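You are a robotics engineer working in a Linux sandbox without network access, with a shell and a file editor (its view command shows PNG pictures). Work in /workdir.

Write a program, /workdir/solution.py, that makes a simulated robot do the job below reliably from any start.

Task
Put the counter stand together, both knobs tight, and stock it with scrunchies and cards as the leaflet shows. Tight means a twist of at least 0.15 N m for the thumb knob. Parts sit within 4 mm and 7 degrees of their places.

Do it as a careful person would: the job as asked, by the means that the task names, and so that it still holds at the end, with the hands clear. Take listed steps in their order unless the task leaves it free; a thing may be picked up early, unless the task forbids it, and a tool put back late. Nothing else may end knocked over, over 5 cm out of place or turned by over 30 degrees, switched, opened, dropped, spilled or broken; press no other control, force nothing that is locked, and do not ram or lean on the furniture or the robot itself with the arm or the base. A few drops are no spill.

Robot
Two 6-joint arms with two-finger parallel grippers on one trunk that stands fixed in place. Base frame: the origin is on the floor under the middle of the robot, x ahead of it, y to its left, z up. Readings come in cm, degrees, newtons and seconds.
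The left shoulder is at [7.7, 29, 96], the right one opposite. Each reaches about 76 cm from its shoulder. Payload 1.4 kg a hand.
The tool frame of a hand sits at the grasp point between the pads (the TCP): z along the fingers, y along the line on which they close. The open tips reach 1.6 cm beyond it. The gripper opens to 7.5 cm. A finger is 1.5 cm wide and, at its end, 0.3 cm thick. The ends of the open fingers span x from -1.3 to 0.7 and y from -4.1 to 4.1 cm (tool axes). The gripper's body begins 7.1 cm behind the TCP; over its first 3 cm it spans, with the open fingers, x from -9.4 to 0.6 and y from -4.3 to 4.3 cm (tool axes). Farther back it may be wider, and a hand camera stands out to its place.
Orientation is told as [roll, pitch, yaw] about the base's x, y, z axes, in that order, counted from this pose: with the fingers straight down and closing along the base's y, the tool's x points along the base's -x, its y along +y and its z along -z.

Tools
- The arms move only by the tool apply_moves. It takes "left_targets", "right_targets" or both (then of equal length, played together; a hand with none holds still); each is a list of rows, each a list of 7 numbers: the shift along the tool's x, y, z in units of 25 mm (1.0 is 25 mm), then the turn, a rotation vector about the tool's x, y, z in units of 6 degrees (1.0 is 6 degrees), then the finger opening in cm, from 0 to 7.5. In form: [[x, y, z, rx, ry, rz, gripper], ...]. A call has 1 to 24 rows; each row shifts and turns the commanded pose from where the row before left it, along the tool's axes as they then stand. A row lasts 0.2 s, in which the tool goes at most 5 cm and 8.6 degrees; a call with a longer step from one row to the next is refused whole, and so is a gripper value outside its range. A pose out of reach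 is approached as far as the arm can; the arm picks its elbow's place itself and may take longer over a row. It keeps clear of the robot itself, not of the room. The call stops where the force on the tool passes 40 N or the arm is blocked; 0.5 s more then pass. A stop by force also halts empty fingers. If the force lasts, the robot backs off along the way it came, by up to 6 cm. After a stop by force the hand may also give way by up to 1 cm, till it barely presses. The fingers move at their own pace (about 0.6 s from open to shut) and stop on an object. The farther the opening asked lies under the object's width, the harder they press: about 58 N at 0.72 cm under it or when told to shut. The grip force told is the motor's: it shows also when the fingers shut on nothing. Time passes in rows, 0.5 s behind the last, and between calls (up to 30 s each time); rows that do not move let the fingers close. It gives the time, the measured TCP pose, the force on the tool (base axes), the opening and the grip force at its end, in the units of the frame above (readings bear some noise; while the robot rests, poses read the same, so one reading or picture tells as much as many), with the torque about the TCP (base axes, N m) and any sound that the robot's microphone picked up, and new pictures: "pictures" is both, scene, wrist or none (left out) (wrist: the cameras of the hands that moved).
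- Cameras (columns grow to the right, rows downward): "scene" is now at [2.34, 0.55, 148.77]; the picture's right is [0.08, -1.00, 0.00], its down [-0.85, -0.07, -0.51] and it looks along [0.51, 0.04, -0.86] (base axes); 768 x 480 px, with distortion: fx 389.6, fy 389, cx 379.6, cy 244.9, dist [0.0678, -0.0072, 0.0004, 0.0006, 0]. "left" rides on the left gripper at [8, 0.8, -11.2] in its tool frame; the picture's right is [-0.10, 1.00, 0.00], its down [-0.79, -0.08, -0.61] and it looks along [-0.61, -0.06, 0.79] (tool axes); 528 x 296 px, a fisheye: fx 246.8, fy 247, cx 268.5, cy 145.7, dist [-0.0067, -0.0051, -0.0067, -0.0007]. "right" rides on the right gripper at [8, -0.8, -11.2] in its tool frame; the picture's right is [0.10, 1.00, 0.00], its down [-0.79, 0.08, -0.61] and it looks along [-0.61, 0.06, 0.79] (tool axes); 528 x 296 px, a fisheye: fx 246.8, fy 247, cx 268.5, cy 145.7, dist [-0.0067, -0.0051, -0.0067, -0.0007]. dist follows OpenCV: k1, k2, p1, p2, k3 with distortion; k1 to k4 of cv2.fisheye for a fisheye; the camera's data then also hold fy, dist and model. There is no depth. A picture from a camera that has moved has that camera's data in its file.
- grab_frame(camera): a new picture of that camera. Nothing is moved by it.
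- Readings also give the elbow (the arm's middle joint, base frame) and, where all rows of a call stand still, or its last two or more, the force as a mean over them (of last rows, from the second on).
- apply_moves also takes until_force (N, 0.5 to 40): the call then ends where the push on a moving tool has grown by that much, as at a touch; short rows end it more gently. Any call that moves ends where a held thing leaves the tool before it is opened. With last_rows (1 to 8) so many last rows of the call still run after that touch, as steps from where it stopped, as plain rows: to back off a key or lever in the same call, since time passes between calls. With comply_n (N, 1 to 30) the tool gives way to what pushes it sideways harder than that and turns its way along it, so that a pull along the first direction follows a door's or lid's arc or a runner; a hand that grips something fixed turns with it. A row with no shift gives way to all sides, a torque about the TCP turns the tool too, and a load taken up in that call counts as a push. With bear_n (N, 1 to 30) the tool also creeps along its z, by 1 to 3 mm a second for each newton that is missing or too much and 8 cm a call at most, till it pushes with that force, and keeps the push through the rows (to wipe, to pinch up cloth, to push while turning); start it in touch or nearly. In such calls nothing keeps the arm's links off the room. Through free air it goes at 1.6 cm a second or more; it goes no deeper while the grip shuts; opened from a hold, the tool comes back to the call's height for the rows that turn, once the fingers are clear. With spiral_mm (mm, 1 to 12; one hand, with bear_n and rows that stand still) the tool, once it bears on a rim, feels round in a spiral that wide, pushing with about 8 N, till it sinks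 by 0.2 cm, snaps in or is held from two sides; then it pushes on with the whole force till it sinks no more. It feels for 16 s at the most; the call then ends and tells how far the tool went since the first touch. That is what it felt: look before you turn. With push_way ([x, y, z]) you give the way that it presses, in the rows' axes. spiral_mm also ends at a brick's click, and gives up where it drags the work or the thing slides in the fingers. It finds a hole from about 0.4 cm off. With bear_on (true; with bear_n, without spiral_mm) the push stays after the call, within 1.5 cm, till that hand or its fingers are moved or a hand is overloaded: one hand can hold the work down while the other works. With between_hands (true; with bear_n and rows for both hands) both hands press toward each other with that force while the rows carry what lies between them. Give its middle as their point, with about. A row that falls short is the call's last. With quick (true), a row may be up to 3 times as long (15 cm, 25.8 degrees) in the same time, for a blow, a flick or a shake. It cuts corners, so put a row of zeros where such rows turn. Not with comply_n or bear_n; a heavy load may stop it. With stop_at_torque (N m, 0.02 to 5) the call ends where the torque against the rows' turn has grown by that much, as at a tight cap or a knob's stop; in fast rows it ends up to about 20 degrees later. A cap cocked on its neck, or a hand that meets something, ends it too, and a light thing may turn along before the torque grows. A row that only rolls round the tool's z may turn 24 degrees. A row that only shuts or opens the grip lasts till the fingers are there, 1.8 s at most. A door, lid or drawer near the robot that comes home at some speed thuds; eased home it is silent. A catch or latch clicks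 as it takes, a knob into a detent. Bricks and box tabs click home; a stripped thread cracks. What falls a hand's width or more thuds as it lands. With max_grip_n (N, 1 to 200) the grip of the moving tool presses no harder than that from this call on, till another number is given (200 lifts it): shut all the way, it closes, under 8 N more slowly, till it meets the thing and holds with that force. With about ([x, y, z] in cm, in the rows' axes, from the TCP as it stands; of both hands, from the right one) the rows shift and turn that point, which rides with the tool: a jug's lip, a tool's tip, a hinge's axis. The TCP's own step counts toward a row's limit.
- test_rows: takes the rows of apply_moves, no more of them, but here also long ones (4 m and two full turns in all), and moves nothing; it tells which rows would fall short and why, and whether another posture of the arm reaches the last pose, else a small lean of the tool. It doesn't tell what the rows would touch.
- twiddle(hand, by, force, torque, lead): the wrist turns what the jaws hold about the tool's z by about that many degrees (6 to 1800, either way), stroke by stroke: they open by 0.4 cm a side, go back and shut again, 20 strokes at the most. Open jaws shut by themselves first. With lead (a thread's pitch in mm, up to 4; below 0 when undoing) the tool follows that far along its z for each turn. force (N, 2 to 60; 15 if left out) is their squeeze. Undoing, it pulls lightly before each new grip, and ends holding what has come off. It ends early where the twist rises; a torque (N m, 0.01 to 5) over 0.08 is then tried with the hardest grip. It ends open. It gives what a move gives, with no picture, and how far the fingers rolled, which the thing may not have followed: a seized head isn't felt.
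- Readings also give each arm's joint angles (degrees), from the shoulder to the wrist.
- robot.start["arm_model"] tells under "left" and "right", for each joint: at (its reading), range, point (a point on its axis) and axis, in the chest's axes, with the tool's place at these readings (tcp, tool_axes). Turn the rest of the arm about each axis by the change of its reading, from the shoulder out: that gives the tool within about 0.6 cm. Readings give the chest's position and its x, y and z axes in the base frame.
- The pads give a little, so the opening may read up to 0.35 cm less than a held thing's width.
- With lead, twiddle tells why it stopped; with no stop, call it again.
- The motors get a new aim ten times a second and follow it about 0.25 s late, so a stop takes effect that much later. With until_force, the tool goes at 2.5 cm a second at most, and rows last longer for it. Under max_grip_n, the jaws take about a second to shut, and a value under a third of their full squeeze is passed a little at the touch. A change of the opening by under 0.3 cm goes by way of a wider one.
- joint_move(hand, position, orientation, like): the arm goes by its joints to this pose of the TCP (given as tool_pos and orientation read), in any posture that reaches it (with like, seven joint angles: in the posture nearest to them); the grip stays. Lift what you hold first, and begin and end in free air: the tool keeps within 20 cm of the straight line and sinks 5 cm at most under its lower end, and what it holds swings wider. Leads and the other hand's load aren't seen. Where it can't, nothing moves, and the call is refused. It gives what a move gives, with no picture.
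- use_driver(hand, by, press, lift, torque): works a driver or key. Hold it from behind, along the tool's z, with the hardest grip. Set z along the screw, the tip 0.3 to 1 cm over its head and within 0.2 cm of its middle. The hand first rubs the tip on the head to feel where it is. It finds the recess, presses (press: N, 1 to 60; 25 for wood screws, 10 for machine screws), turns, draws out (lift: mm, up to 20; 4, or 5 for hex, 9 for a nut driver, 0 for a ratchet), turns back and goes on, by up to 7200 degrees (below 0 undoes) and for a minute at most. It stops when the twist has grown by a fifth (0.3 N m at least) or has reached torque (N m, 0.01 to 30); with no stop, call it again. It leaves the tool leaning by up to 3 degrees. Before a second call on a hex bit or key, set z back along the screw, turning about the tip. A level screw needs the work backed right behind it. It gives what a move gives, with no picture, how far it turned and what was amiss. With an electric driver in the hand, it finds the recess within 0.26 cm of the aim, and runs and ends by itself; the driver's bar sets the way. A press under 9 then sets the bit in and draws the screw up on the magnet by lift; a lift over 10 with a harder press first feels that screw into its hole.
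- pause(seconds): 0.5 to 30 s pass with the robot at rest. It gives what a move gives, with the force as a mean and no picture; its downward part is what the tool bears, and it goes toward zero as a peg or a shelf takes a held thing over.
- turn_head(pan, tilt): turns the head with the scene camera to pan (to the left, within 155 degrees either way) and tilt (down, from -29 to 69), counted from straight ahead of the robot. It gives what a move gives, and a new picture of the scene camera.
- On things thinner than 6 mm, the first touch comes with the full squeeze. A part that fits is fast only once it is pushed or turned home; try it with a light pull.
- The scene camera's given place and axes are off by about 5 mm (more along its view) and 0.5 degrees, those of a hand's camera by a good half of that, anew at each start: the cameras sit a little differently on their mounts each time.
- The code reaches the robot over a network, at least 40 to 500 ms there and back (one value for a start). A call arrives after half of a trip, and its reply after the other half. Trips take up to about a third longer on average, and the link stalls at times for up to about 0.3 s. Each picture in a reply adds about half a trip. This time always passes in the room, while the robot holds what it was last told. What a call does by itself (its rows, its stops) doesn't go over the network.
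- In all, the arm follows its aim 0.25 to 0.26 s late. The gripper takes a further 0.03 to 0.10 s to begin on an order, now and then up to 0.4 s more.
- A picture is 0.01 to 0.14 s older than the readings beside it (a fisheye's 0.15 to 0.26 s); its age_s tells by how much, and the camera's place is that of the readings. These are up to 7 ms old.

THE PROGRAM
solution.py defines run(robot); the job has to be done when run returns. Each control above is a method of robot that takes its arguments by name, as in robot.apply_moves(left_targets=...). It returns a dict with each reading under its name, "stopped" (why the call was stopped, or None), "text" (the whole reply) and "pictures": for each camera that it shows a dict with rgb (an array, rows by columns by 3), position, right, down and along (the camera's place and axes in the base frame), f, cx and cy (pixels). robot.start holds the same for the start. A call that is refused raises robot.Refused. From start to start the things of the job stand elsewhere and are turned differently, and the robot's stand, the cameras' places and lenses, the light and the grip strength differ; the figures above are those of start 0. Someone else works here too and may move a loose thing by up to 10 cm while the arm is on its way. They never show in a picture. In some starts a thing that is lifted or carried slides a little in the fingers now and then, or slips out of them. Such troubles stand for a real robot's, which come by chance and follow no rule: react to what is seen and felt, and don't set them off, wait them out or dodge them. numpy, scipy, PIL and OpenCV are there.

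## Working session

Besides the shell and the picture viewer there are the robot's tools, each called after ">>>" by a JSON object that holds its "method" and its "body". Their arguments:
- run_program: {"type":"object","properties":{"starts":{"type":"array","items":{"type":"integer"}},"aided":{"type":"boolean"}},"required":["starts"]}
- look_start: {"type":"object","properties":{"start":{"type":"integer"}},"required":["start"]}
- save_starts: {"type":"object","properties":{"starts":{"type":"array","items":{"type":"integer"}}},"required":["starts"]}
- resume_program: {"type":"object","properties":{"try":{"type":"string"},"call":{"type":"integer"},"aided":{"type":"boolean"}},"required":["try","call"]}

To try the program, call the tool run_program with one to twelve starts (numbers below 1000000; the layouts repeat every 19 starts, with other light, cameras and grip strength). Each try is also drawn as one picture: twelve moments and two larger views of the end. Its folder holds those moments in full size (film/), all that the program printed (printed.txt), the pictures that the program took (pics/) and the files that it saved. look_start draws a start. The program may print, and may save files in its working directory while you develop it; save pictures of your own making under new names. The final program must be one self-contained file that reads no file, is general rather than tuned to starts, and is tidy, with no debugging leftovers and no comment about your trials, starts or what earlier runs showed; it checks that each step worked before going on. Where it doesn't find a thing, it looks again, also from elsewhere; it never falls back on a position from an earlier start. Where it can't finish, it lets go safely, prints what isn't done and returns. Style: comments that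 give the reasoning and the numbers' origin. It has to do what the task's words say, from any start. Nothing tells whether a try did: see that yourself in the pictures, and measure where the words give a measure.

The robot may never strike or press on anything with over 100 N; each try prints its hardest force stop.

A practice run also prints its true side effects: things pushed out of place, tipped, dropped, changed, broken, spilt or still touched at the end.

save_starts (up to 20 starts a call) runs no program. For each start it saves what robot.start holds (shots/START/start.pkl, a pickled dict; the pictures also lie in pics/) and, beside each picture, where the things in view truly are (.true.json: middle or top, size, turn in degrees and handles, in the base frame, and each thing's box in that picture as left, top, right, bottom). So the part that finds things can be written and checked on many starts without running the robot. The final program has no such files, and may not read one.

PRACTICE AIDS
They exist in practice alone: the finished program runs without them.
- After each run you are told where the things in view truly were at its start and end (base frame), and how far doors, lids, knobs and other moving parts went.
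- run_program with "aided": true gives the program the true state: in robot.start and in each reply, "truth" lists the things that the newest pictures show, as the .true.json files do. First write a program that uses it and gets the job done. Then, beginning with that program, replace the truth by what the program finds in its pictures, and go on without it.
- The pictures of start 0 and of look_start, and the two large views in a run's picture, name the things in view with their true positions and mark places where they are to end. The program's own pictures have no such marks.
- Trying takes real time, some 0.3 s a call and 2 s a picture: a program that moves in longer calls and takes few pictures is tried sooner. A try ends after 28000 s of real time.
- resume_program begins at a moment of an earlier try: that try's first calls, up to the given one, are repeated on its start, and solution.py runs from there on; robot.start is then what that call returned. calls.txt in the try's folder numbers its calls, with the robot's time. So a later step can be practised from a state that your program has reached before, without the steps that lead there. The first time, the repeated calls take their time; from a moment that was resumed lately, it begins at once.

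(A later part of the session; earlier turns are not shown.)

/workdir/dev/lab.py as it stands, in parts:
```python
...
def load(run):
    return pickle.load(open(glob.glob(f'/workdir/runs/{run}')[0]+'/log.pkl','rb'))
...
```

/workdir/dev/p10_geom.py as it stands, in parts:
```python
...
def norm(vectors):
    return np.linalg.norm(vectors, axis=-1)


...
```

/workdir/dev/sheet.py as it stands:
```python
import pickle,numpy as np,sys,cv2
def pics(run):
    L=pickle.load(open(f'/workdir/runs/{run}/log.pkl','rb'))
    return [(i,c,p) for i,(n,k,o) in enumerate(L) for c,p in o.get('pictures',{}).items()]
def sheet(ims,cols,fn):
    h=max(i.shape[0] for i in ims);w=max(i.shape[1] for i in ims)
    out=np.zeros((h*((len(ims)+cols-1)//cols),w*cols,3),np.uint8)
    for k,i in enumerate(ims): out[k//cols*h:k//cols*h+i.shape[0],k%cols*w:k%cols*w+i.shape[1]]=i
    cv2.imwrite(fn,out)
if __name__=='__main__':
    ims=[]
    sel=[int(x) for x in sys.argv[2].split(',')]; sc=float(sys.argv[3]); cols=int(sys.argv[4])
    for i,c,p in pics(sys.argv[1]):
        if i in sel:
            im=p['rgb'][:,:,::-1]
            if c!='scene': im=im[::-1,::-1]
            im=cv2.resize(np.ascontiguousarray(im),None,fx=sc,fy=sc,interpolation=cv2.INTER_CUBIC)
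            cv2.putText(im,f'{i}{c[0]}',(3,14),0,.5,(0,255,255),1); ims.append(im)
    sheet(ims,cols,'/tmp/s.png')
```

```bash
cd /workdir/dev; cat > t_jump.py <<'E'
from lab import *
for d in sorted(glob.glob('/workdir/runs/'+sys.argv[1])):
    L,O=pickle.load(open(d+'/log.pkl','rb'))
    print(d[-11:],' '.join(f"{o['n']}{o['cam'][0]}:{o['name'].split()[-1]}:{norm(o['away'][:3]):.1f}/{o['match']:.2f}" for o in O if o['good'] and norm(o['away'][:3])>0.9 and o['n']>26 and o['name'].split()[-1] in sys.argv[2].split(',')))
E
python3 t_jump.py '048*' post,rail,knob,header,card,scrunchie; python3 t_jump.py '046*' post,rail,knob,header,card,scrunchie
```

```text
048_start67 88s:scrunchie:2.1/1.00 88s:scrunchie:1.6/1.00 88s:scrunchie:1.0/1.00 88s:scrunchie:1.3/0.98 88s:scrunchie:0.9/1.00 88s:knob:5.0/1.00 88s:knob:4.6/1.00 88s:post:1.0/1.00 156s:scrunchie:2.4/1.00 156s:scrunchie:1.6/1.00 156s:scrunchie:1.1/1.00 156s:scrunchie:1.3/1.00 156s:scrunchie:1.0/1.00 156s:knob:4.9/1.00 156s:knob:4.8/1.00 170s:scrunchie:2.5/1.00 170s:scrunchie:1.6/1.00 170s:scrunchie:1.0/1.00 170s:scrunchie:1.5/1.00 170s:scrunchie:1.0/1.00 170s:knob:5.0/1.00 170s:knob:4.8/1.00 170s:rail:1.8/0.64 175l:rail:3.3/0.64 194s:scrunchie:2.4/1.00 194s:scrunchie:1.5/1.00 194s:scrunchie:1.1/1.00 194s:scrunchie:1.5/1.00 194s:scrunchie:1.0/1.00 194s:knob:4.9/1.00 194s:knob:4.7/1.00 194s:rail:2.2/0.69 195s:rail:2.2/0.69 217s:scrunchie:2.6/1.00 217s:scrunchie:1.7/1.00 217s:scrunchie:0.9/1.00 217s:scrunchie:1.4/1.00 217s:scrunchie:1.0/1.00 217s:knob:4.9/1.00 217s:knob:4.6/1.00 217s:rail:1.7/0.69 218s:rail:1.8/0.69 227s:rail:1.3/0.74 234s:rail:1.8/0.64 269l:rail:1.1/0.60 373l:rail:1.0/0.59 474s:rail:1.6/0.55 474s:scrunchie:0.9/1.00 474s:scrunchie:1.2/1.00 474s:knob:4.7/1.00 490s:scrunchie:0.9/1.00 490s:scrunchie:1.1/1.00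 490s:knob:4.6/1.00 574s:scrunchie:1.2/1.00 574s:knob:4.6/1.00 575s:scrunchie:0.9/1.00 575s:scrunchie:1.2/1.00 575s:knob:4.6/1.00 591s:scrunchie:1.1/1.00 591s:knob:1.1/0.72 591s:knob:4.5/1.00 592s:rail:1.4/0.63 596s:rail:1.1/0.64 596s:scrunchie:1.2/1.00 596s:knob:1.3/0.69 596s:knob:4.6/1.00 607s:rail:1.3/0.61 614s:rail:1.2/0.59
048_start74 90s:scrunchie:1.8/1.00 90s:scrunchie:1.8/1.00 90s:knob:5.3/1.00 90s:knob:5.4/1.00 175s:scrunchie:1.8/1.00 175s:scrunchie:1.6/1.00 175s:knob:5.3/1.00 175s:knob:5.5/1.00 305l:scrunchie:1.3/1.00 363s:scrunchie:1.4/0.77 363s:scrunchie:1.1/0.51 363s:scrunchie:1.1/1.00 363s:scrunchie:1.0/0.83 363s:scrunchie:1.2/1.00 363s:knob:5.1/1.00 400s:scrunchie:1.7/0.71 400s:scrunchie:1.1/1.00 400s:scrunchie:1.2/1.00 400s:knob:5.2/1.00 788s:scrunchie:1.1/0.84 788s:scrunchie:1.0/0.51 788s:scrunchie:1.2/1.00 788s:scrunchie:1.1/1.00 788s:knob:1.0/0.90 841s:card:2.5/0.75 841s:card:1.9/0.66 841s:scrunchie:1.0/0.84 841s:scrunchie:1.1/1.00 841s:scrunchie:1.1/1.00 841s:knob:1.4/0.78 982s:scrunchie:1.1/1.00 982s:scrunchie:1.0/1.00 982s:knob:1.1/0.90
048_start77 48l:post:1.3/0.94 53s:card:1.2/0.63 53s:scrunchie:2.2/1.00 53s:scrunchie:2.0/1.00 53s:knob:6.8/1.00 53s:knob:4.1/0.95 56l:post:1.4/0.86 68r:post:1.8/0.58 71r:post:3.6/0.76 112s:card:1.1/0.63 112s:scrunchie:2.3/1.00 112s:scrunchie:2.1/1.00 112s:knob:6.7/1.00 112s:knob:4.3/1.00 112s:post:1.1/0.85 112s:post:2.1/0.89 113s:post:2.5/0.92 132l:post:2.0/0.96 142r:post:1.3/0.89 156r:post:1.2/0.90 166s:card:1.1/0.64 166s:scrunchie:2.3/1.00 166s:scrunchie:2.1/1.00 166s:knob:6.9/1.00 166s:knob:4.4/1.00 166s:post:1.3/0.84 166s:post:2.9/0.75 252s:card:1.0/0.63 252s:scrunchie:2.4/1.00 252s:scrunchie:2.1/1.00 252s:knob:6.7/1.00 252s:knob:4.3/1.00 252s:post:2.6/0.77 252s:post:1.0/0.79 293s:card:1.0/0.64 293s:scrunchie:1.6/1.00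 293s:scrunchie:2.0/1.00 293s:scrunchie:1.8/1.00 293s:knob:6.9/1.00 293s:post:2.3/0.80 293s:knob:4.7/0.95 335s:scrunchie:1.7/1.00 335s:scrunchie:1.8/1.00 335s:scrunchie:1.1/1.00 335s:knob:7.0/1.00 335s:post:2.6/0.76 358s:card:0.9/0.63 358s:scrunchie:1.8/1.00 358s:scrunchie:2.0/1.00 358s:scrunchie:1.5/1.00 358s:knob:6.7/1.00 358s:post:2.6/0.75 384s:card:1.0/0.73 384s:scrunchie:1.7/1.00 384s:scrunchie:1.9/1.00 384s:scrunchie:1.9/1.00 384s:knob:6.8/1.00 384s:post:2.6/0.75 406s:card:0.9/0.64 406s:scrunchie:1.8/1.00 406s:scrunchie:2.0/1.00 406s:scrunchie:1.7/1.00 406s:knob:6.6/1.00 406s:post:2.8/0.71
048_start78 89s:card:0.9/0.70 89s:scrunchie:2.2/1.00 89s:scrunchie:1.4/1.00 89s:scrunchie:1.1/1.00 89s:knob:6.4/1.00 89s:knob:4.0/0.89 159s:scrunchie:2.1/1.00 159s:scrunchie:1.4/1.00 159s:scrunchie:0.9/1.00 159s:knob:6.3/1.00 159s:knob:4.0/0.86 299l:scrunchie:2.1/1.00 359s:scrunchie:1.1/0.66 359s:scrunchie:0.9/1.00 359s:knob:6.3/0.77 359s:knob:1.6/0.69 397s:scrunchie:1.1/0.67 397s:scrunchie:0.9/1.00 397s:knob:4.4/0.82 397s:knob:1.6/0.74 420l:knob:2.1/0.75 430l:rail:1.0/0.67 430l:knob:1.5/0.78 451s:knob:3.8/0.79 451s:knob:2.6/0.88 452s:knob:2.2/0.83 461s:knob:3.4/0.77 461s:knob:3.8/0.64 462s:knob:3.0/0.77 462s:knob:1.9/0.66 463s:knob:2.8/0.79 463s:knob:1.0/0.77 464s:knob:2.2/0.83
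048_start79 90s:scrunchie:1.2/1.00 90s:scrunchie:0.9/1.00 90s:knob:6.4/1.00 90s:knob:4.8/1.00 157s:scrunchie:1.4/1.00 157s:scrunchie:0.9/1.00 157s:knob:6.1/1.00 157s:knob:5.0/1.00 219l:scrunchie:4.0/0.98 222l:scrunchie:1.8/0.98 288l:scrunchie:1.7/1.00 298l:scrunchie:1.3/1.00 358s:scrunchie:1.7/0.52 358s:scrunchie:1.0/1.00 358s:scrunchie:1.6/0.63 358s:knob:6.4/1.00 394s:scrunchie:1.8/0.53 394s:scrunchie:1.0/1.00 394s:scrunchie:1.5/0.69 394s:scrunchie:1.0/1.00 394s:knob:6.2/1.00 394s:knob:1.0/0.82 791s:scrunchie:1.6/0.50 791s:scrunchie:1.0/0.57 791s:scrunchie:1.0/1.00 791s:scrunchie:1.1/0.72 791s:scrunchie:1.1/1.00 791s:knob:1.8/0.88 791s:knob:1.5/0.78 842s:card:2.1/0.66 842s:card:1.6/0.64 842s:card:1.6/0.63 842s:card:1.5/0.67 842s:scrunchie:1.3/0.53 842s:scrunchie:1.0/0.51 842s:scrunchie:1.0/1.00 842s:scrunchie:0.9/0.79 842s:scrunchie:1.1/1.00 842s:knob:3.1/0.81 842s:knob:1.8/0.74 984s:scrunchie:1.3/0.50 984s:scrunchie:1.0/1.00 984s:scrunchie:1.0/1.00 984s:knob:3.1/0.88 984s:knob:2.5/0.81
048_start80 91s:scrunchie:2.4/1.00 91s:scrunchie:1.9/1.00 91s:scrunchie:1.5/1.00 91s:scrunchie:1.0/1.00 91s:knob:3.5/0.76 91s:knob:5.0/1.00 158s:scrunchie:2.2/1.00 158s:scrunchie:1.9/1.00 158s:scrunchie:1.2/1.00 158s:scrunchie:1.0/1.00 158s:knob:3.7/0.76 158s:knob:5.2/1.00 331s:scrunchie:1.8/0.61 331s:knob:3.5/0.76 331s:knob:3.2/0.69 366s:scrunchie:1.7/0.61 366s:knob:3.5/0.79 366s:knob:3.0/0.71 764s:scrunchie:1.4/0.63 764s:knob:1.7/0.80 811s:card:1.1/0.64 811s:scrunchie:1.2/0.69 811s:knob:1.9/0.85 955s:scrunchie:1.1/0.72 955s:knob:1.1/0.91 955s:knob:2.5/0.93
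048_start81 87s:card:1.0/0.76 87s:scrunchie:2.2/0.98 87s:scrunchie:1.4/1.00 87s:scrunchie:1.2/1.00 87s:knob:5.1/1.00 87s:knob:3.5/0.78 159s:scrunchie:2.1/0.98 159s:scrunchie:1.3/1.00 159s:scrunchie:1.0/1.00 159s:scrunchie:1.3/1.00 159s:knob:5.2/1.00 159s:knob:3.6/0.72 226s:card:0.9/0.78 226s:scrunchie:1.4/1.00 226s:scrunchie:0.9/1.00 226s:scrunchie:1.2/1.00 226s:knob:5.3/1.00 226s:knob:1.7/0.69 226s:scrunchie:2.6/0.98 339s:scrunchie:1.4/0.51 339s:scrunchie:0.9/1.00 339s:knob:5.1/1.00 339s:knob:2.7/0.71 389s:scrunchie:1.3/0.56 389s:scrunchie:1.0/1.00 389s:knob:5.5/1.00 389s:knob:3.1/0.74 481s:scrunchie:1.4/0.54 481s:scrunchie:1.0/1.00 481s:knob:5.2/1.00 896s:card:0.9/0.77 896s:scrunchie:1.1/0.56 896s:knob:1.3/0.88 896s:knob:1.9/0.90 941s:card:1.3/0.77 941s:card:1.9/0.61 941s:card:1.4/0.64 941s:card:1.2/0.77 941s:scrunchie:1.1/0.52 941s:scrunchie:0.9/1.00 941s:knob:1.4/0.88 941s:knob:2.1/0.87 1095s:scrunchie:1.1/0.55 1095s:scrunchie:1.0/1.00 1095s:knob:1.1/0.85 1095s:knob:3.1/0.97
048_start82 78l:post:2.7/0.95 85s:scrunchie:2.5/1.00 85s:scrunchie:1.0/1.00 85s:scrunchie:1.1/1.00 85s:knob:4.5/0.66 85s:knob:4.4/1.00 88l:post:3.0/0.68 103s:scrunchie:2.4/1.00 103s:scrunchie:1.0/1.00 103s:scrunchie:1.1/1.00 103s:scrunchie:1.0/1.00 103s:knob:4.2/0.71 103s:knob:4.1/0.97 174s:scrunchie:2.7/1.00 174s:scrunchie:0.9/1.00 174s:scrunchie:1.1/1.00 174s:knob:3.9/0.75 174s:knob:4.2/0.97 234s:scrunchie:2.5/1.00 234s:scrunchie:1.1/1.00 234s:scrunchie:1.0/1.00 234s:scrunchie:1.0/1.00 234s:knob:1.9/0.63 234s:knob:4.4/0.92 256s:scrunchie:2.5/1.00 256s:scrunchie:1.0/1.00 256s:scrunchie:1.0/1.00 256s:scrunchie:1.0/1.00 256s:knob:1.4/0.65 256s:knob:4.1/0.92 256s:post:1.3/0.98 257s:post:1.3/0.98 287r:post:1.8/0.95 293s:scrunchie:2.6/1.00 293s:scrunchie:1.1/1.00 293s:scrunchie:0.9/1.00 293s:knob:1.1/0.67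 293s:knob:4.3/0.97 341s:scrunchie:2.4/1.00 341s:scrunchie:1.1/1.00 341s:scrunchie:1.2/1.00 341s:scrunchie:1.1/1.00 341s:knob:4.4/0.95 482s:knob:4.3/0.92 520s:knob:4.2/0.95 962s:card:3.1/0.64 962s:card:2.6/0.64 962s:card:2.8/0.64 962s:card:2.8/0.70 962s:knob:1.1/1.00 1087s:card:2.0/0.59 1087s:knob:2.0/0.98 1133s:knob:2.2/0.98
048_start83 49l:post:1.0/0.97 54s:scrunchie:1.7/1.00 54s:knob:1.1/0.80 56l:post:1.0/0.86 93l:post:2.3/0.99 99s:scrunchie:1.8/1.00 99s:scrunchie:1.0/1.00 99s:scrunchie:1.0/1.00 222s:scrunchie:1.7/1.00 222s:scrunchie:1.0/1.00 222s:scrunchie:1.1/1.00 312s:scrunchie:1.7/1.00 312s:scrunchie:1.0/1.00 312s:scrunchie:1.3/1.00 491s:scrunchie:1.3/0.69 491s:scrunchie:0.9/1.00 491s:knob:2.8/0.85 530s:scrunchie:1.3/0.77 530s:scrunchie:1.2/1.00 530s:knob:2.3/0.85 935s:scrunchie:1.1/0.84 935s:scrunchie:0.9/1.00 935s:knob:1.6/0.90 986s:card:2.1/0.63 986s:card:1.2/0.65 986s:card:1.0/0.77 986s:scrunchie:1.1/0.74 986s:knob:1.9/0.93 1130s:scrunchie:1.0/0.78 1130s:knob:2.2/1.00
048_start84 51r:post:0.9/1.00 66l:post:1.0/0.90 67r:post:1.0/1.00 83r:post:0.9/1.00 118s:scrunchie:2.2/1.00 118s:scrunchie:1.3/1.00 118s:scrunchie:1.6/1.00 118s:knob:4.0/0.70 118s:knob:6.0/1.00 194s:scrunchie:2.3/1.00 194s:scrunchie:1.3/1.00 194s:scrunchie:1.6/1.00 194s:knob:4.1/0.73 194s:knob:6.0/1.00 259s:scrunchie:2.3/1.00 259s:scrunchie:1.3/1.00 259s:scrunchie:1.6/1.00 259s:knob:4.1/0.73 259s:knob:5.9/1.00 259s:post:1.0/0.96 427s:scrunchie:1.6/0.55 427s:knob:2.7/0.80 427s:knob:6.0/1.00 467s:scrunchie:1.3/0.57 467s:scrunchie:1.1/0.50 467s:knob:2.6/0.75 467s:knob:6.0/1.00 513s:scrunchie:1.8/0.57 513s:scrunchie:0.9/0.52 513s:scrunchie:0.9/1.00 513s:knob:5.9/1.00 972s:scrunchie:1.4/0.59 972s:knob:1.7/0.90 972s:knob:1.3/0.92 1010s:scrunchie:1.2/0.61 1010s:knob:1.9/0.93 1010s:knob:1.1/0.95 1143s:scrunchie:1.1/0.64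 1143s:knob:2.1/1.00 1143s:knob:1.3/1.00
048_start85 89s:scrunchie:2.0/0.97 89s:scrunchie:1.2/1.00 89s:knob:4.3/0.69 89s:knob:3.9/0.76 89s:post:1.1/0.76 133s:scrunchie:2.0/0.97 133s:scrunchie:1.4/1.00 133s:scrunchie:0.9/1.00 133s:knob:4.4/0.71 133s:knob:4.1/0.76 175s:scrunchie:2.0/0.97 175s:scrunchie:1.5/1.00 175s:knob:4.3/0.69 175s:knob:4.0/0.76 175s:post:0.9/0.76 216s:knob:2.0/0.81 276l:scrunchie:0.9/0.98 392s:scrunchie:1.1/0.55 392s:scrunchie:1.0/1.00 392s:knob:3.6/0.97 392s:knob:4.3/0.76 428s:scrunchie:1.3/0.56 428s:scrunchie:1.0/1.00 428s:knob:4.0/1.00 428s:knob:4.3/0.76 829s:scrunchie:1.0/0.54 829s:scrunchie:0.9/1.00 829s:knob:2.8/0.96 888s:card:1.8/0.84 888s:card:3.5/0.69 888s:card:2.1/0.64 888s:card:2.4/0.75 888s:scrunchie:1.0/0.51 888s:scrunchie:0.9/1.00 888s:scrunchie:0.9/1.00 888s:knob:1.2/0.93 1030s:scrunchie:1.1/0.54 1030s:knob:1.3/0.87 1030s:knob:1.0/0.95
048_start86 91s:scrunchie:2.3/1.00 91s:scrunchie:1.3/1.00 91s:scrunchie:1.5/1.00 91s:knob:4.5/0.84 91s:knob:4.4/0.89 159s:scrunchie:2.2/1.00 159s:scrunchie:1.3/1.00 159s:scrunchie:1.6/1.00 159s:knob:4.4/0.84 159s:knob:4.4/0.83 376s:scrunchie:1.0/0.75 376s:scrunchie:1.3/1.00 376s:scrunchie:1.6/1.00 376s:knob:4.5/0.83 376s:knob:2.9/0.74 378r:rail:2.0/0.63 464s:scrunchie:1.1/0.74 464s:scrunchie:1.4/1.00 464s:knob:4.3/0.86 464s:knob:2.9/0.79 467s:rail:4.8/0.85 469r:rail:2.3/0.62 471r:rail:1.5/0.58 474s:rail:1.6/0.77 474s:scrunchie:1.0/0.74 474s:scrunchie:1.6/1.00 474s:knob:4.2/0.86 474s:knob:3.3/0.77 475s:scrunchie:1.6/1.00 475s:knob:4.1/0.83 475s:knob:3.5/0.77 476s:scrunchie:1.5/1.00 476s:knob:4.1/0.83 476s:knob:3.8/0.77
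046_start66 77r:post:0.9/0.96 180s:knob:1.3/0.72 192r:knob:1.5/0.69 242l:scrunchie:3.3/0.97 331s:knob:6.6/1.00 331s:knob:2.7/0.70 991s:scrunchie:1.3/0.59 991s:knob:1.5/0.86 991s:knob:1.6/1.00
046_start67 235s:scrunchie:2.8/1.00 235s:scrunchie:1.4/1.00 235s:scrunchie:1.5/1.00 235s:scrunchie:1.1/1.00 235s:knob:5.0/1.00 235s:knob:3.1/0.70 266s:scrunchie:2.6/1.00 266s:scrunchie:1.3/1.00 266s:scrunchie:1.5/1.00 266s:scrunchie:1.0/1.00 266s:knob:5.1/1.00 266s:knob:3.1/0.70 1021s:scrunchie:1.0/0.58 1021s:knob:1.0/0.92 1021s:knob:2.4/0.90
046_start68 310l:scrunchie:3.3/1.00 925s:card:1.0/0.63 925s:scrunchie:1.2/1.00 925s:knob:3.0/0.76 925s:knob:2.3/0.88
046_start69 119s:scrunchie:2.5/1.00 119s:scrunchie:1.6/1.00 119s:scrunchie:1.1/1.00 119s:knob:4.3/1.00 119s:knob:3.9/1.00 281s:knob:2.1/0.75 281s:knob:3.9/1.00 849s:card:2.6/0.61 849s:card:1.3/0.69 849s:card:2.2/0.70 852l:card:1.2/0.91 856s:card:2.0/0.59 856s:card:1.6/0.63 856s:card:1.9/0.72 857s:card:1.5/0.59 857s:card:1.4/0.74 857s:card:0.9/0.67 857s:card:1.7/0.73 858s:card:1.3/0.69 858s:card:1.1/0.64 858s:card:1.5/0.74
046_start70 264s:knob:5.1/0.74 264s:scrunchie:1.3/1.00 927s:scrunchie:1.3/0.54 927s:knob:1.8/0.81
046_start71 154s:scrunchie:2.3/1.00 154s:scrunchie:1.4/1.00 154s:scrunchie:1.2/1.00 154s:knob:5.1/0.85 154s:knob:5.5/0.70 235s:scrunchie:1.3/1.00 235s:scrunchie:1.3/1.00 235s:knob:1.2/0.57 235s:knob:5.6/0.70 235s:scrunchie:1.9/1.00 936s:card:1.0/0.74 936s:knob:2.1/1.00 936s:knob:2.4/0.95
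046_start72 311l:scrunchie:2.2/0.98 321l:scrunchie:1.8/1.00 968s:scrunchie:1.0/0.61 968s:scrunchie:1.3/0.66 968s:scrunchie:1.1/1.00 968s:scrunchie:1.6/0.60 968s:scrunchie:1.1/1.00 968s:knob:1.4/0.81 968s:knob:2.0/0.81
046_start73 124s:card:1.4/0.71 124s:scrunchie:2.0/1.00 124s:scrunchie:1.3/1.00 124s:scrunchie:1.1/0.98 124s:knob:4.8/0.80 124s:knob:3.4/0.68 351l:scrunchie:1.3/1.00 993s:scrunchie:1.1/1.00 993s:knob:2.4/1.00 993s:knob:1.4/0.95
046_start74 195s:scrunchie:1.4/1.00 195s:scrunchie:1.2/1.00 195s:knob:5.2/1.00 195s:knob:5.4/1.00 293s:scrunchie:1.5/1.00 293s:scrunchie:1.3/1.00 293s:knob:5.3/1.00 293s:knob:5.2/1.00 497l:scrunchie:0.9/1.00 567s:knob:5.3/1.00 567s:knob:2.6/0.70 1206s:scrunchie:1.1/1.00 1206s:scrunchie:1.2/1.00 1206s:knob:1.3/0.80 1206s:knob:1.0/0.92
046_start75 257l:scrunchie:1.6/1.00 323l:scrunchie:1.7/1.00 992s:scrunchie:1.0/0.56 992s:scrunchie:1.4/0.98 992s:knob:1.2/1.00 992s:knob:1.4/0.98
046_start76 110l:rail:1.0/0.63 147r:rail:1.1/0.77 349l:scrunchie:2.9/1.00 989s:knob:1.5/1.00 989s:knob:1.8/0.85
046_start77 178l:rail:1.5/0.97 326l:scrunchie:6.5/0.98 336l:scrunchie:1.6/0.98 455l:rail:1.1/0.74 504s:card:1.5/0.64 504s:knob:6.0/1.00 506l:knob:1.0/1.00 603s:card:2.2/0.67 605l:card:1.1/0.62 607l:card:1.1/0.96 624s:card:1.9/0.64 626l:card:1.3/0.65 628l:card:1.0/0.96 643s:card:2.4/0.64 645l:card:1.4/0.62 647l:card:1.0/0.99
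```

```bash
cd /workdir/dev; for r in 045_start54 046_start66; do echo == $r; awk '/def observe\(self, view, node/,/return fit/' ../runs/$r/solution.py | sed -n '1,30p' | grep -v '^ *#' | sed -n '10,24p'; awk '/def observe\(self, view, thing/,/def register/' ../runs/$r/solution.py; done; awk '/^class Fit/,0' p20_vision.py
```

```text
== 045_start54
        bias = 0.001 * norm(eye) + rough / 3
        doubt = (rates @ self.doubt @ rates.T + spread(bias, 1.5 * bias / size / DEG)
                 + np.outer(eye, eye) * (0.004 * norm(eye) / size) ** 2)
        fit = Fit(view, shape, guess, doubt, cover, rough)
        if jolt is not None and fit.due > 5 and (not fit.good or starts and fit.match < 0.85):
            other = Fit(view, shape, guess, doubt + jolt, cover, rough, starts)
            if other.good and (not starts or fit.surprise > 30 or other.match > fit.match + 0.15):
                fit, doubt = other, doubt + jolt
                node.loosen(jolt)
        if fit.good:
            gain = self.doubt @ rates.T @ fit.stiffness
            self.doubt -= gain @ (doubt - fit.doubt) @ gain.T
            self.doubt = (self.doubt + self.doubt.T) / 2
            for each, slot in self.nodes:
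                each.nudge(gain[slot] @ twist_to(guess, fit.at))
    def observe(self, view, thing):
        """Fits a thing where it should be or, failing that, where a push or a slip would put it."""
        jolt = thing.jolt(0.4, 2) if thing.state == "home" else thing.jolt(0.8, 6)
        # What has slid down in the fingers still matches with its sides; only its ends tell.
        slid = [shift(z=-cm) @ thing.at for cm in np.arange(0.45, 3, 0.45) if thing.state == "held"]
        return self.belief.observe(view, thing, thing.shape, self.cover(thing), thing.rough, jolt, slid)

    def register(self, view, but=()):
== 046_start66
        bias = 0.001 * norm(eye) + rough / 3
        doubt = (rates @ self.doubt @ rates.T + spread(bias, 1.5 * bias / size / DEG)
                 + np.outer(eye, eye) * (0.004 * norm(eye) / size) ** 2)
        fit = Fit(view, shape, guess, doubt, cover, rough)
        if jolt is not None and fit.due > 5 and (not fit.good or starts and fit.match < 0.85):
            other = Fit(view, shape, guess, doubt + jolt, cover, rough, starts)
            if other.good and (not starts or fit.surprise > 30 or other.match > fit.match + 0.15):
                fit, doubt = other, doubt + jolt
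                node.loosen(jolt)
        if fit.good:
            gain = self.doubt @ rates.T @ fit.stiffness
            self.doubt -= gain @ (doubt - fit.doubt) @ gain.T
            self.doubt = (self.doubt + self.doubt.T) / 2
            for each, slot in self.nodes:
                each.nudge(gain[slot] @ twist_to(guess, fit.at))
    def observe(self, view, thing):
        """Fits a thing where it should be or, failing that, where a push or a slip would put it."""
        jolt = thing.jolt(0.4, 2) if thing.state == "home" else thing.jolt(0.8, 6)
        # What has slid down in the fingers still matches with its sides; only its ends tell.
        slid = [shift(z=-cm) @ thing.at for cm in np.arange(0.45, 3, 0.45) if thing.state == "held"]
        return self.belief.observe(view, thing, thing.shape, self.cover(thing), thing.rough, jolt, slid)

    def register(self, view, but=()):
class Fit:
    """The pose `at` of a shape that best explains a view, given a guess and its covariance.

    A random search on blurred colour maps gets within a pixel or two; least squares on
    the sharp edges does the rest. `due` is the length of outline that should show, in
    pieces, and `match` the share of it that was found. `rough` is how far, in cm, a true
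    outline may stray from the shape's. `starts` are further poses to try.
    """

    def __init__(self, view, shape, guess, doubt, cover, rough=0.0, starts=()):
        self.view, self.shape, self.guess, self.stiffness = view, shape, guess, np.linalg.inv(doubt)
        self.cover = cover.near(np.vstack([put(guess, shape.corners()), view.at[:3, 3]]), 2)
        self.at, self.doubt, self.match, self.due = guess, doubt, 0.0, 0.0
        rough *= view.focal[0] / norm(guess[:3, 3] - view.at[:3, 3])
        self.search(doubt)
        results = []
        # The search may settle on a neighbouring edge, so the guess itself gets its chance too.
        for self.at in [self.at] * (self.at is not guess) + [guess, *starts]:
            for reach, slack in ((4, 1.5), (3, 0.8), (2.5, 0.5)):
                self.refine(reach + round(rough), slack + rough, 1 + rough)
            results.append((self.due * (2 * self.match - 1), self.match, self.due, self.at, self.doubt))
            if self.match > 0.75 and not starts:
                break
        self.score, self.match, self.due, self.at, self.doubt = max(results, key=lambda result: result[0])
        away = twist_to(guess, self.at)
        self.surprise = away @ self.stiffness @ away
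        self.good = self.due > 5 and self.match > 0.5 and self.surprise < 30

    def search(self, doubt):
        random = np.random.default_rng(0)
        for _ in range(7):
            outline = Outline(self.view, self.shape, self.at, self.cover)
            if not len(outline.pixels):
                return
            wander = np.sqrt(((outline.flow @ doubt) * outline.flow).sum() / len(outline.pixels))
            if wander < 1.5:
                return
            twists = random.standard_normal((600, 6)) @ np.linalg.cholesky(doubt).T * 1.2
            twists[0] = 0
            score = outline.scores(twists, 1.5 if wander < 7 else 3 if wander < 16 else 6)
            away = twists + twist_to(self.guess, self.at)
            score = score / max(score.max(), 0.4) - 0.004 * ((away @ self.stiffness) * away).sum(1)
            best = twists[np.argsort(-score)[:25]]
            self.at = moved(self.at, best[0])
            doubt = 0.6 * np.cov(best.T) + 0.03 * doubt

    def refine(self, reach, slack, error):
        """One round of matching edges. Neighbours err together, hence a whole pixel of error."""
        outline = Outline(self.view, self.shape, self.at, self.cover)
        if not len(outline.pixels):
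            self.match = self.due = 0.0
            return
        offset, trust, blended = outline.edges(reach)
        rate = np.einsum("nk,nki->ni", outline.normals, outline.flow)
        away, step = twist_to(self.guess, self.at), np.zeros(6)
        for _ in range(6):
            weight = outline.weights * trust / (1 + ((offset - rate @ step) / slack) ** 2) / error ** 2
            self.doubt = np.linalg.inv((rate.T * weight) @ rate + self.stiffness)
            step = self.doubt @ (rate.T @ (weight * offset) - self.stiffness @ away)
        self.at = moved(self.at, step)
        found = (abs(offset - rate @ step) < 1.3 * error) & (trust > 0.15)
        self.due = outline.weights @ np.where(blended & ~found, 0.25, 1)
        self.match = outline.weights @ found / self.due
```

```bash
cd /workdir/dev; ./D 048.86 376 480 170; echo; ./D 048.67 150 240 170; ./D 048.67 470 620 170; echo;  ./D 048.78 359 470 170
```

```text
[376] CHECKPOINT rail
[390] rail [-0.18 -0.2 2.57 -1.47 0.67 0.33] [([41.0, 7.5, 93.5], [91.9, 95.0], -87.0)]
[399] pecked 0 [ 0.39 0.27 -0.16 0.42 0.27 -0.52]
[400] pecked 0.06 [ 0.5 0.22 -0.19 0.49 0.22 -0.48]
[401] pecked -0.06 [ 0.44 0.44 -0.13 0.51 0.44 -0.64]
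[404] rail [ 0.1 -0.03 3.42 0.27 -0.61 0.06] [([41.3, 7.7, 94.5], [92.9, 96.1], -87.0)]
[413] pecked 0 [ 0.43 0.33 -0.15 0.45 0.34 -0.5 ]
[414] pecked 0.06 [ 0.45 0.34 -0.18 0.43 0.34 -0.57]
[415] pecked -0.06 [ 0.38 0.33 -0.13 0.38 0.33 -0.57]
[418] rail [ 0.08 -0.22 3.58 0.33 -0.48 0.14] [([41.2, 7.7, 94.6], [93.0, 96.2], -87.0)]
[425] pecked 0 [ 0.39 0.31 -0.09 0.43 0.31 -0.44]
[426] pecked 0.06 [ 0.34 0.35 -0.08 0.39 0.35 -0.46]
[427] pecked -0.06 [ 0.12 0.29 -0.1 0.22 0.29 -0.46]
[430] rail [ 0.09 -0.16 3.48 -1.51 -0.28 -0.36] [([41.3, 7.7, 94.7], [93.0, 96.3], -88.0)]
[440] pecked 0 [ 0.32 0.1 -0.74 0.29 0.1 -0.93]
[442] rail [ 0.42 0.13 1.55 0.55 -0.44 -0.08] [([41.5, 8.1, 93.0], [90.9, 95.1], -87.0)]
[447] rail [ 0.37 0.47 1.02 2.15 -0.68 0.49] [([41.4, 8.3, 92.6], [89.8, 95.4], -87.0)]
[451] rail [0.19 0.2 0.54 1.39 0.02 0.23] [([41.2, 8.0, 92.4], [89.1, 95.7], -87.0)]
[455] rail [0.2 0.25 0.2 1.29 0.09 0.25] [([41.2, 8.0, 92.2], [88.5, 95.9], -87.0)]
[459] TROUBLE the white rail has not stayed on the uprights
[471] fallen white rail [ 76.81 -21.9 75.37] [-0.04 0.15 0.99] [([40.7, 10.3, 83.3], [76.6, 90.0], -78.0)]
[471] CHECKPOINT rail
[471] TROUBLE no way to move the white rail
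[474] CHECKPOINT rail
[474] TROUBLE no way to move the white rail
[475] CHECKPOINT rail
[475] TROUBLE no way to move the white rail
[476] CHECKPOINT rail
[476] TROUBLE no way to move the white rail
[476] CHECKPOINT end
[476] cpu 89.24

[156] CHECKPOINT left purple scrunchie
[166] > apply_moves stopped in row 14 (right hand): the held thing left the tool; the commanded pose is now the measured one
[166] TROUBLE the white rail slipped out
[175] fallen white rail [41.7 15.89 77.09] [-0.44 -0.44 0.78] [([44.8, 20.1, 76.3], [73.4, 79.1], -38.0)]
[175] CHECKPOINT left purple scrunchie
[190] TROUBLE the white rail was missed by the fingers
[199] fallen white rail [43.75 19.03 75.93] [-0.1 -0.04 0.99] [([46.3, 21.2, 76.3], [73.4, 79.3], -51.0)]
[199] CHECKPOINT left purple scrunchie
[213] > apply_moves stopped in row 8 (left hand): the held thing left the tool; the commanded pose is now the measured one
[213] TROUBLE the white rail slipped out
[223] fallen white rail [40.43 18.34 75.18] [-0.03 0.05 1. ] [([42.4, 20.5, 75.9], [73.5, 78.3], -46.0)]
[223] CHECKPOINT left purple scrunchie
[474] CHECKPOINT rail
[487] TROUBLE the white rail was missed by the fingers
[490] CHECKPOINT rail
[518] rail [-0.27 -0.06 2.56 0.63 0.79 -0.03] [([40.7, 3.5, 93.4], [91.9, 94.9], 94.0)]
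[527] pecked 0 [-0.02 0.09 -1. 0.02 0.09 -0.98]
[529] rail [-0.03 0.04 1.36 0.13 0.17 0.14] [([40.9, 3.6, 92.2], [90.7, 93.6], 94.0)]
[534] rail [ 0.3 -0.18 1.3 -0.55 -1.46 0.05] [([41.3, 3.6, 92.1], [90.6, 93.7], 94.0)]
[538] rail [ 0.32 -0.29 1.24 -0.47 -1.56 0.06] [([41.3, 3.6, 92.1], [90.6, 93.7], 94.0)]
[542] rail [ 0.35 -0.3 1.23 -0.45 -1.61 0.02] [([41.3, 3.6, 92.1], [90.6, 93.7], 94.0)]
[545] rail [-0.06 -0.11 3.27 -0.12 -0.11 -0.2 ] [([40.9, 3.6, 94.1], [92.6, 95.7], 93.0)]
[554] pecked 0 [ 0.02 0.05 -0.96 0.07 0.05 -0.93]
[556] rail [-0.11 0.04 1.45 -0.01 0.1 -0.02] [([40.8, 3.6, 92.3], [90.8, 93.9], 94.0)]
[561] rail [ 0.45 -0.97 0.87 -2.74 -1.06 -0.16] [([41.5, 2.7, 91.6], [89.5, 93.7], 94.0)]
[565] rail [-0.13 0.12 -0.77 0.81 1.1 0.15] [([40.8, 3.7, 90.2], [88.6, 91.7], 94.0)]
[569] rail [ 0.04 0.06 -0.06 0.42 0.44 0.06] [([41.0, 3.5, 89.8], [88.5, 91.2], 94.0)]
[574] TROUBLE the rail has left its place
[575] CHECKPOINT rail
[588] TROUBLE the white rail was missed by the fingers
[593] TROUBLE the left arm stopped on its way: None
[596] CHECKPOINT rail
[603] > apply_moves the left wrist leant on something, up to 5 N
[604] > apply_moves the left wrist leant on something, up to 6 N
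[608] > apply_moves the left wrist leant on something, up to 8 N
[609] > apply_moves the left wrist leant on something, up to 7 N
[610] > apply_moves the left wrist leant on something, up to 8 N
[611] > apply_moves the left wrist leant on something, up to 9 N
[615] > apply_moves the left wrist leant on something, up to 10 N
[616] > apply_moves the left wrist leant on something, up to 12 N
[617] > apply_moves the left wrist leant on something, up to 12 N
[618] > apply_moves the left wrist leant on something, up to 12 N
[619] > apply_moves the left wrist leant on something, up to 16 N
[620] > apply_moves the left wrist leant on something, up to 16 N

[359] CHECKPOINT rail
[373] rail [-0.28 -0.09 2.63 -1.1 1.36 0.33] [([41.7, 1.7, 93.6], [92.0, 95.2], -90.0)]
[380] pecked 0 [ 0.48 0.44 0.02 0.51 0.45 -0.53]
[381] pecked 0.06 [ 0.06 -0.02 -0.82 0.02 -0.02 -0.91]
[383] rail [ 0.12 0.02 1.53 0.4 0.6 -0.04] [([42.1, 1.7, 92.4], [91.0, 93.9], -91.0)]
[388] rail [ 0.14 -0.08 0.1 -0.04 -0.04 -0.1 ] [([42.1, 1.5, 90.9], [89.5, 92.3], -91.0)]
[392] rail [ 0.09 -0.02 0.05 -0.09 0.28 0.03] [([42.1, 1.6, 90.9], [89.6, 92.3], -91.0)]
[397] CHECKPOINT left pink knob
[406] stroke left 32 0.0
[407] knob [-0.01 0.08 2.34]
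[410] knob [ 0.09 -0.01 1.45]
[417] pecked 0 [-0.05 0.12 -0.25]
[420] knob [-0.13 0.01 -1.59]
[422] knob [0.1 0.2 0.47] pulled 1.11 0.57
[446] TROUBLE the pink knob is not on its stud
[456] scores [5 0 0 0 0 0 0 0 0 0 0 0 0 0 0 0 0 0 0 3 3 3 3 3 3 3 3 3 3 3 3 3 3 3 3 3 3]
[456] fallen pink knob [68.98 15.15 75.26] [0. 0. 1.] []
[456] CHECKPOINT left white upright
[458] TROUBLE the left arm does not reach
[461] CHECKPOINT left white upright
[461] TROUBLE no way to move the white upright
[462] CHECKPOINT left white upright
[462] TROUBLE no way to move the white upright
[463] CHECKPOINT left white upright
[463] TROUBLE no way to move the white upright
[464] CHECKPOINT left white upright
[464] TROUBLE no way to move the white upright
[464] CHECKPOINT end
[464] cpu 89.42
```

```bash
cd /workdir/dev; cat fr.py | head -40; ./fr.py -s 0.75 -c 4 048.86:441-460
```

```text
#!/usr/bin/env python3
"""fr.py [-s scale] [-c cols] [-n name] [-w cropw] run:n,n-m ... ; prints the fits of things matching -p"""
from show import *
import argparse
P=argparse.ArgumentParser(); P.add_argument('-s',type=float,default=1); P.add_argument('-c',type=int,default=3); P.add_argument('-n'); P.add_argument('-p'); P.add_argument('-w',type=int,default=160); P.add_argument('x',nargs='+'); A=P.parse_args()
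ims=[]
for x in A.x:
    run,sel=x.split(':'); run=run.replace('.','_start'); S=set()
    for s in sel.split(','):
        s=[int(v) for v in s.split('-')]; S|=set(range(s[0],s[-1]+1))
    for im in frames(run,S,A.s,A.n,A.w): cv2.putText(im,run.split('start')[1],(3,30),0,.45,(0,255,255),1); ims.append(im)
    if A.p: print(run,' '.join(f"{b['n']}{b['cam'][0]}:{b['name'].split()[-1][:2]} m{b['match']:.2f} d{b['due']:.0f} s{b['surprise']:.0f}|" for b in pickle.load(open(f'/workdir/runs/{run}/log.pkl','rb'))[1] if b['n'] in S and any(p in b['name'] for p in A.p.split(',')) and b['due']>0))
sheet(ims,A.c,'/tmp/s.png'); print(len(ims))
10
```

View /tmp/s.png

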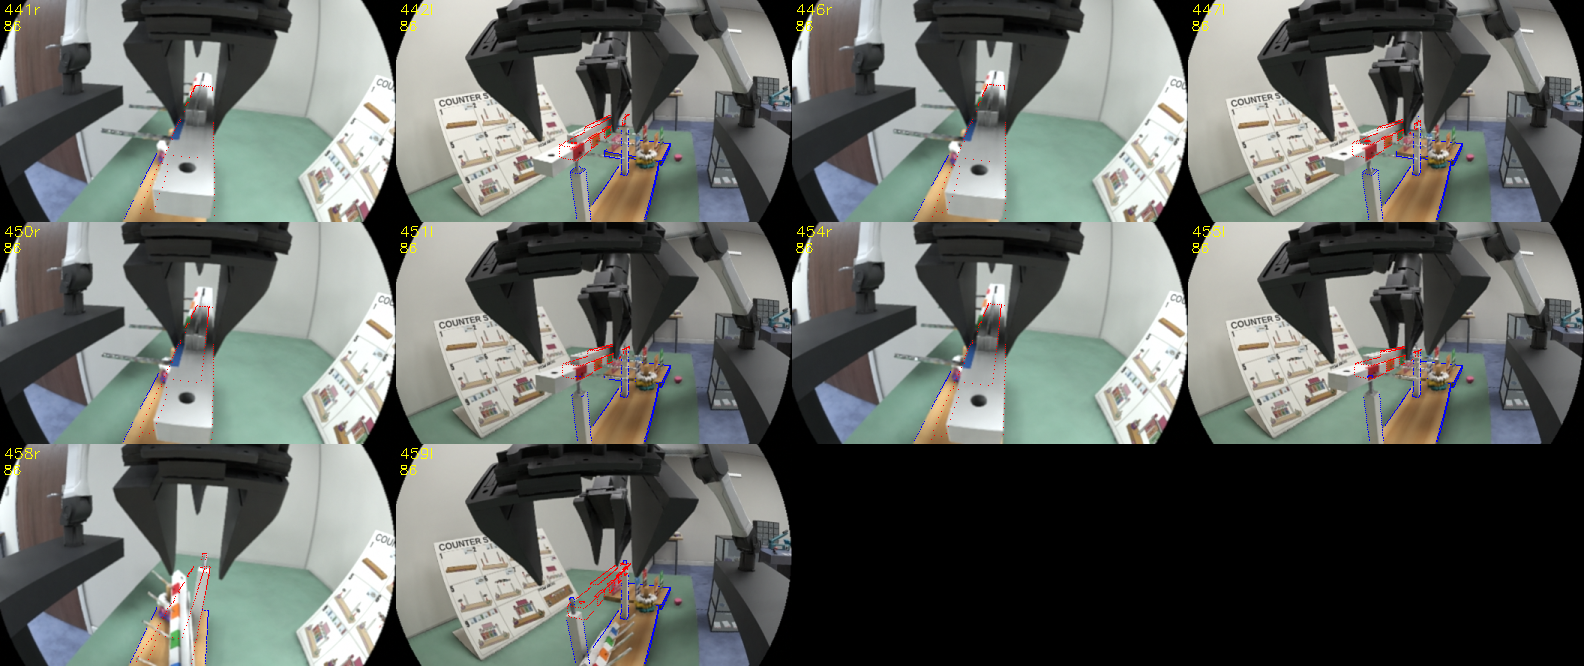

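```bash
cd /workdir/dev; ./fr.py -s 1 -c 3 -p rail 048.86:376-390 | cut -c1-900; python3 - <<'E'
from lab import *
L,O=load('048_start86')
last=None
for n,name,k,o in L:
    if isinstance(o,dict) and o.get('truth'):
        for t in o['truth']:
            if 'rail' in t['name'] and (last is None or norm(np.subtract(t['centre'],last))>0.5) and n<392: print(n,name,t['centre'],t['yaw']); last=t['centre']
print([(o['n'],o['cam'][0],round(o['match'],2),int(o['due']),o['good'],o['at'][:2,3].round(1).tolist()) for o in O if 'rail' in o['name'] and o['due']>5 and 355<o['n']<460])
E
```

```text
048_start86 376s:ra m0.80 d155 s0| 378r:ra m0.63 d127 s7| 381r:ra m0.55 d124 s10| 389r:ra m0.50 d101 s1| 390l:ra m0.39 d115 s0|
5
0 start [41.5, -5.0, 75.3] -88.0
168 apply_moves [41.5, -5.0, 77.9] -88.0
169 apply_moves [48.0, -31.7, 98.6] -172.0
170 apply_moves [43.4, -46.9, 78.4] 151.0
172 apply_moves [43.3, -46.9, 75.4] 151.0
377 apply_moves [50.0, -48.8, 75.3] 151.0
384 apply_moves [49.4, -48.5, 77.6] 151.0
385 apply_moves [40.9, 7.6, 94.2] -87.0
388 apply_moves [41.0, 7.5, 93.5] -87.0
[(364, 'l', np.float64(0.82), 132, np.True_, [40.1, -49.8]), (367, 'l', np.float64(0.81), 130, np.True_, [40.1, -49.8]), (371, 'l', np.float64(0.81), 128, np.True_, [40.1, -49.8]), (376, 's', np.float64(0.8), 154, np.True_, [40.1, -49.8]), (378, 'r', np.float64(0.63), 127, np.True_, [42.0, -49.4]), (381, 'r', np.float64(0.55), 124, np.True_, [42.1, -49.4]), (389, 'r', np.float64(0.5), 101, np.True_, [43.1, 2.0]), (390, 'l', np.float64(0.39), 114, np.False_, [43.1, 2.0]), (403, 'r', np.float64(0.42), 94, np.False_, [43.3, 2.2]), (404, 'l', np.float64(0.41), 105, np.False_, [43.3, 2.2]), (417, 'r', np.float64(0.39), 81, np.False_, [43.4, 2.0]), (418, 'l', np.float64(0.38), 115, np.False_, [43.4, 2.0]), (429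, 'r', np.float64(0.5), 101, np.True_, [43.4, 2.1]), (430, 'l', np.float64(0.26), 108, np.False_, [43.4, 2.1]), (441, 'r', np.float64(0.4), 82, np.False_, [43.7, 2.4]), (442, 'l', np.float64(0.36), 117, np.False_, [43.7, 2.4]), (446, 'r', np.float64(0.41), 80, np.False_, [43.6, 2.8]), (447, 'l', np.float64(0.42), 100, np.False_, [43.6, 2.8]), (450, 'r', np.float64(0.4), 102, np.False_, [43.4, 2.5]), (451, 'l', np.float64(0.44), 85, np.False_, [43.4, 2.5]), (454, 'r', np.float64(0.39), 98, np.False_, [43.4, 2.5]), (455, 'l', np.float64(0.42), 81, np.False_, [43.4, 2.5]), (458, 'r', np.float64(0.45), 101, np.False_, [43.2, 2.2]), (459, 'l', np.float64(0.1), 163, np.False_, [43.3, 2.3])]
```

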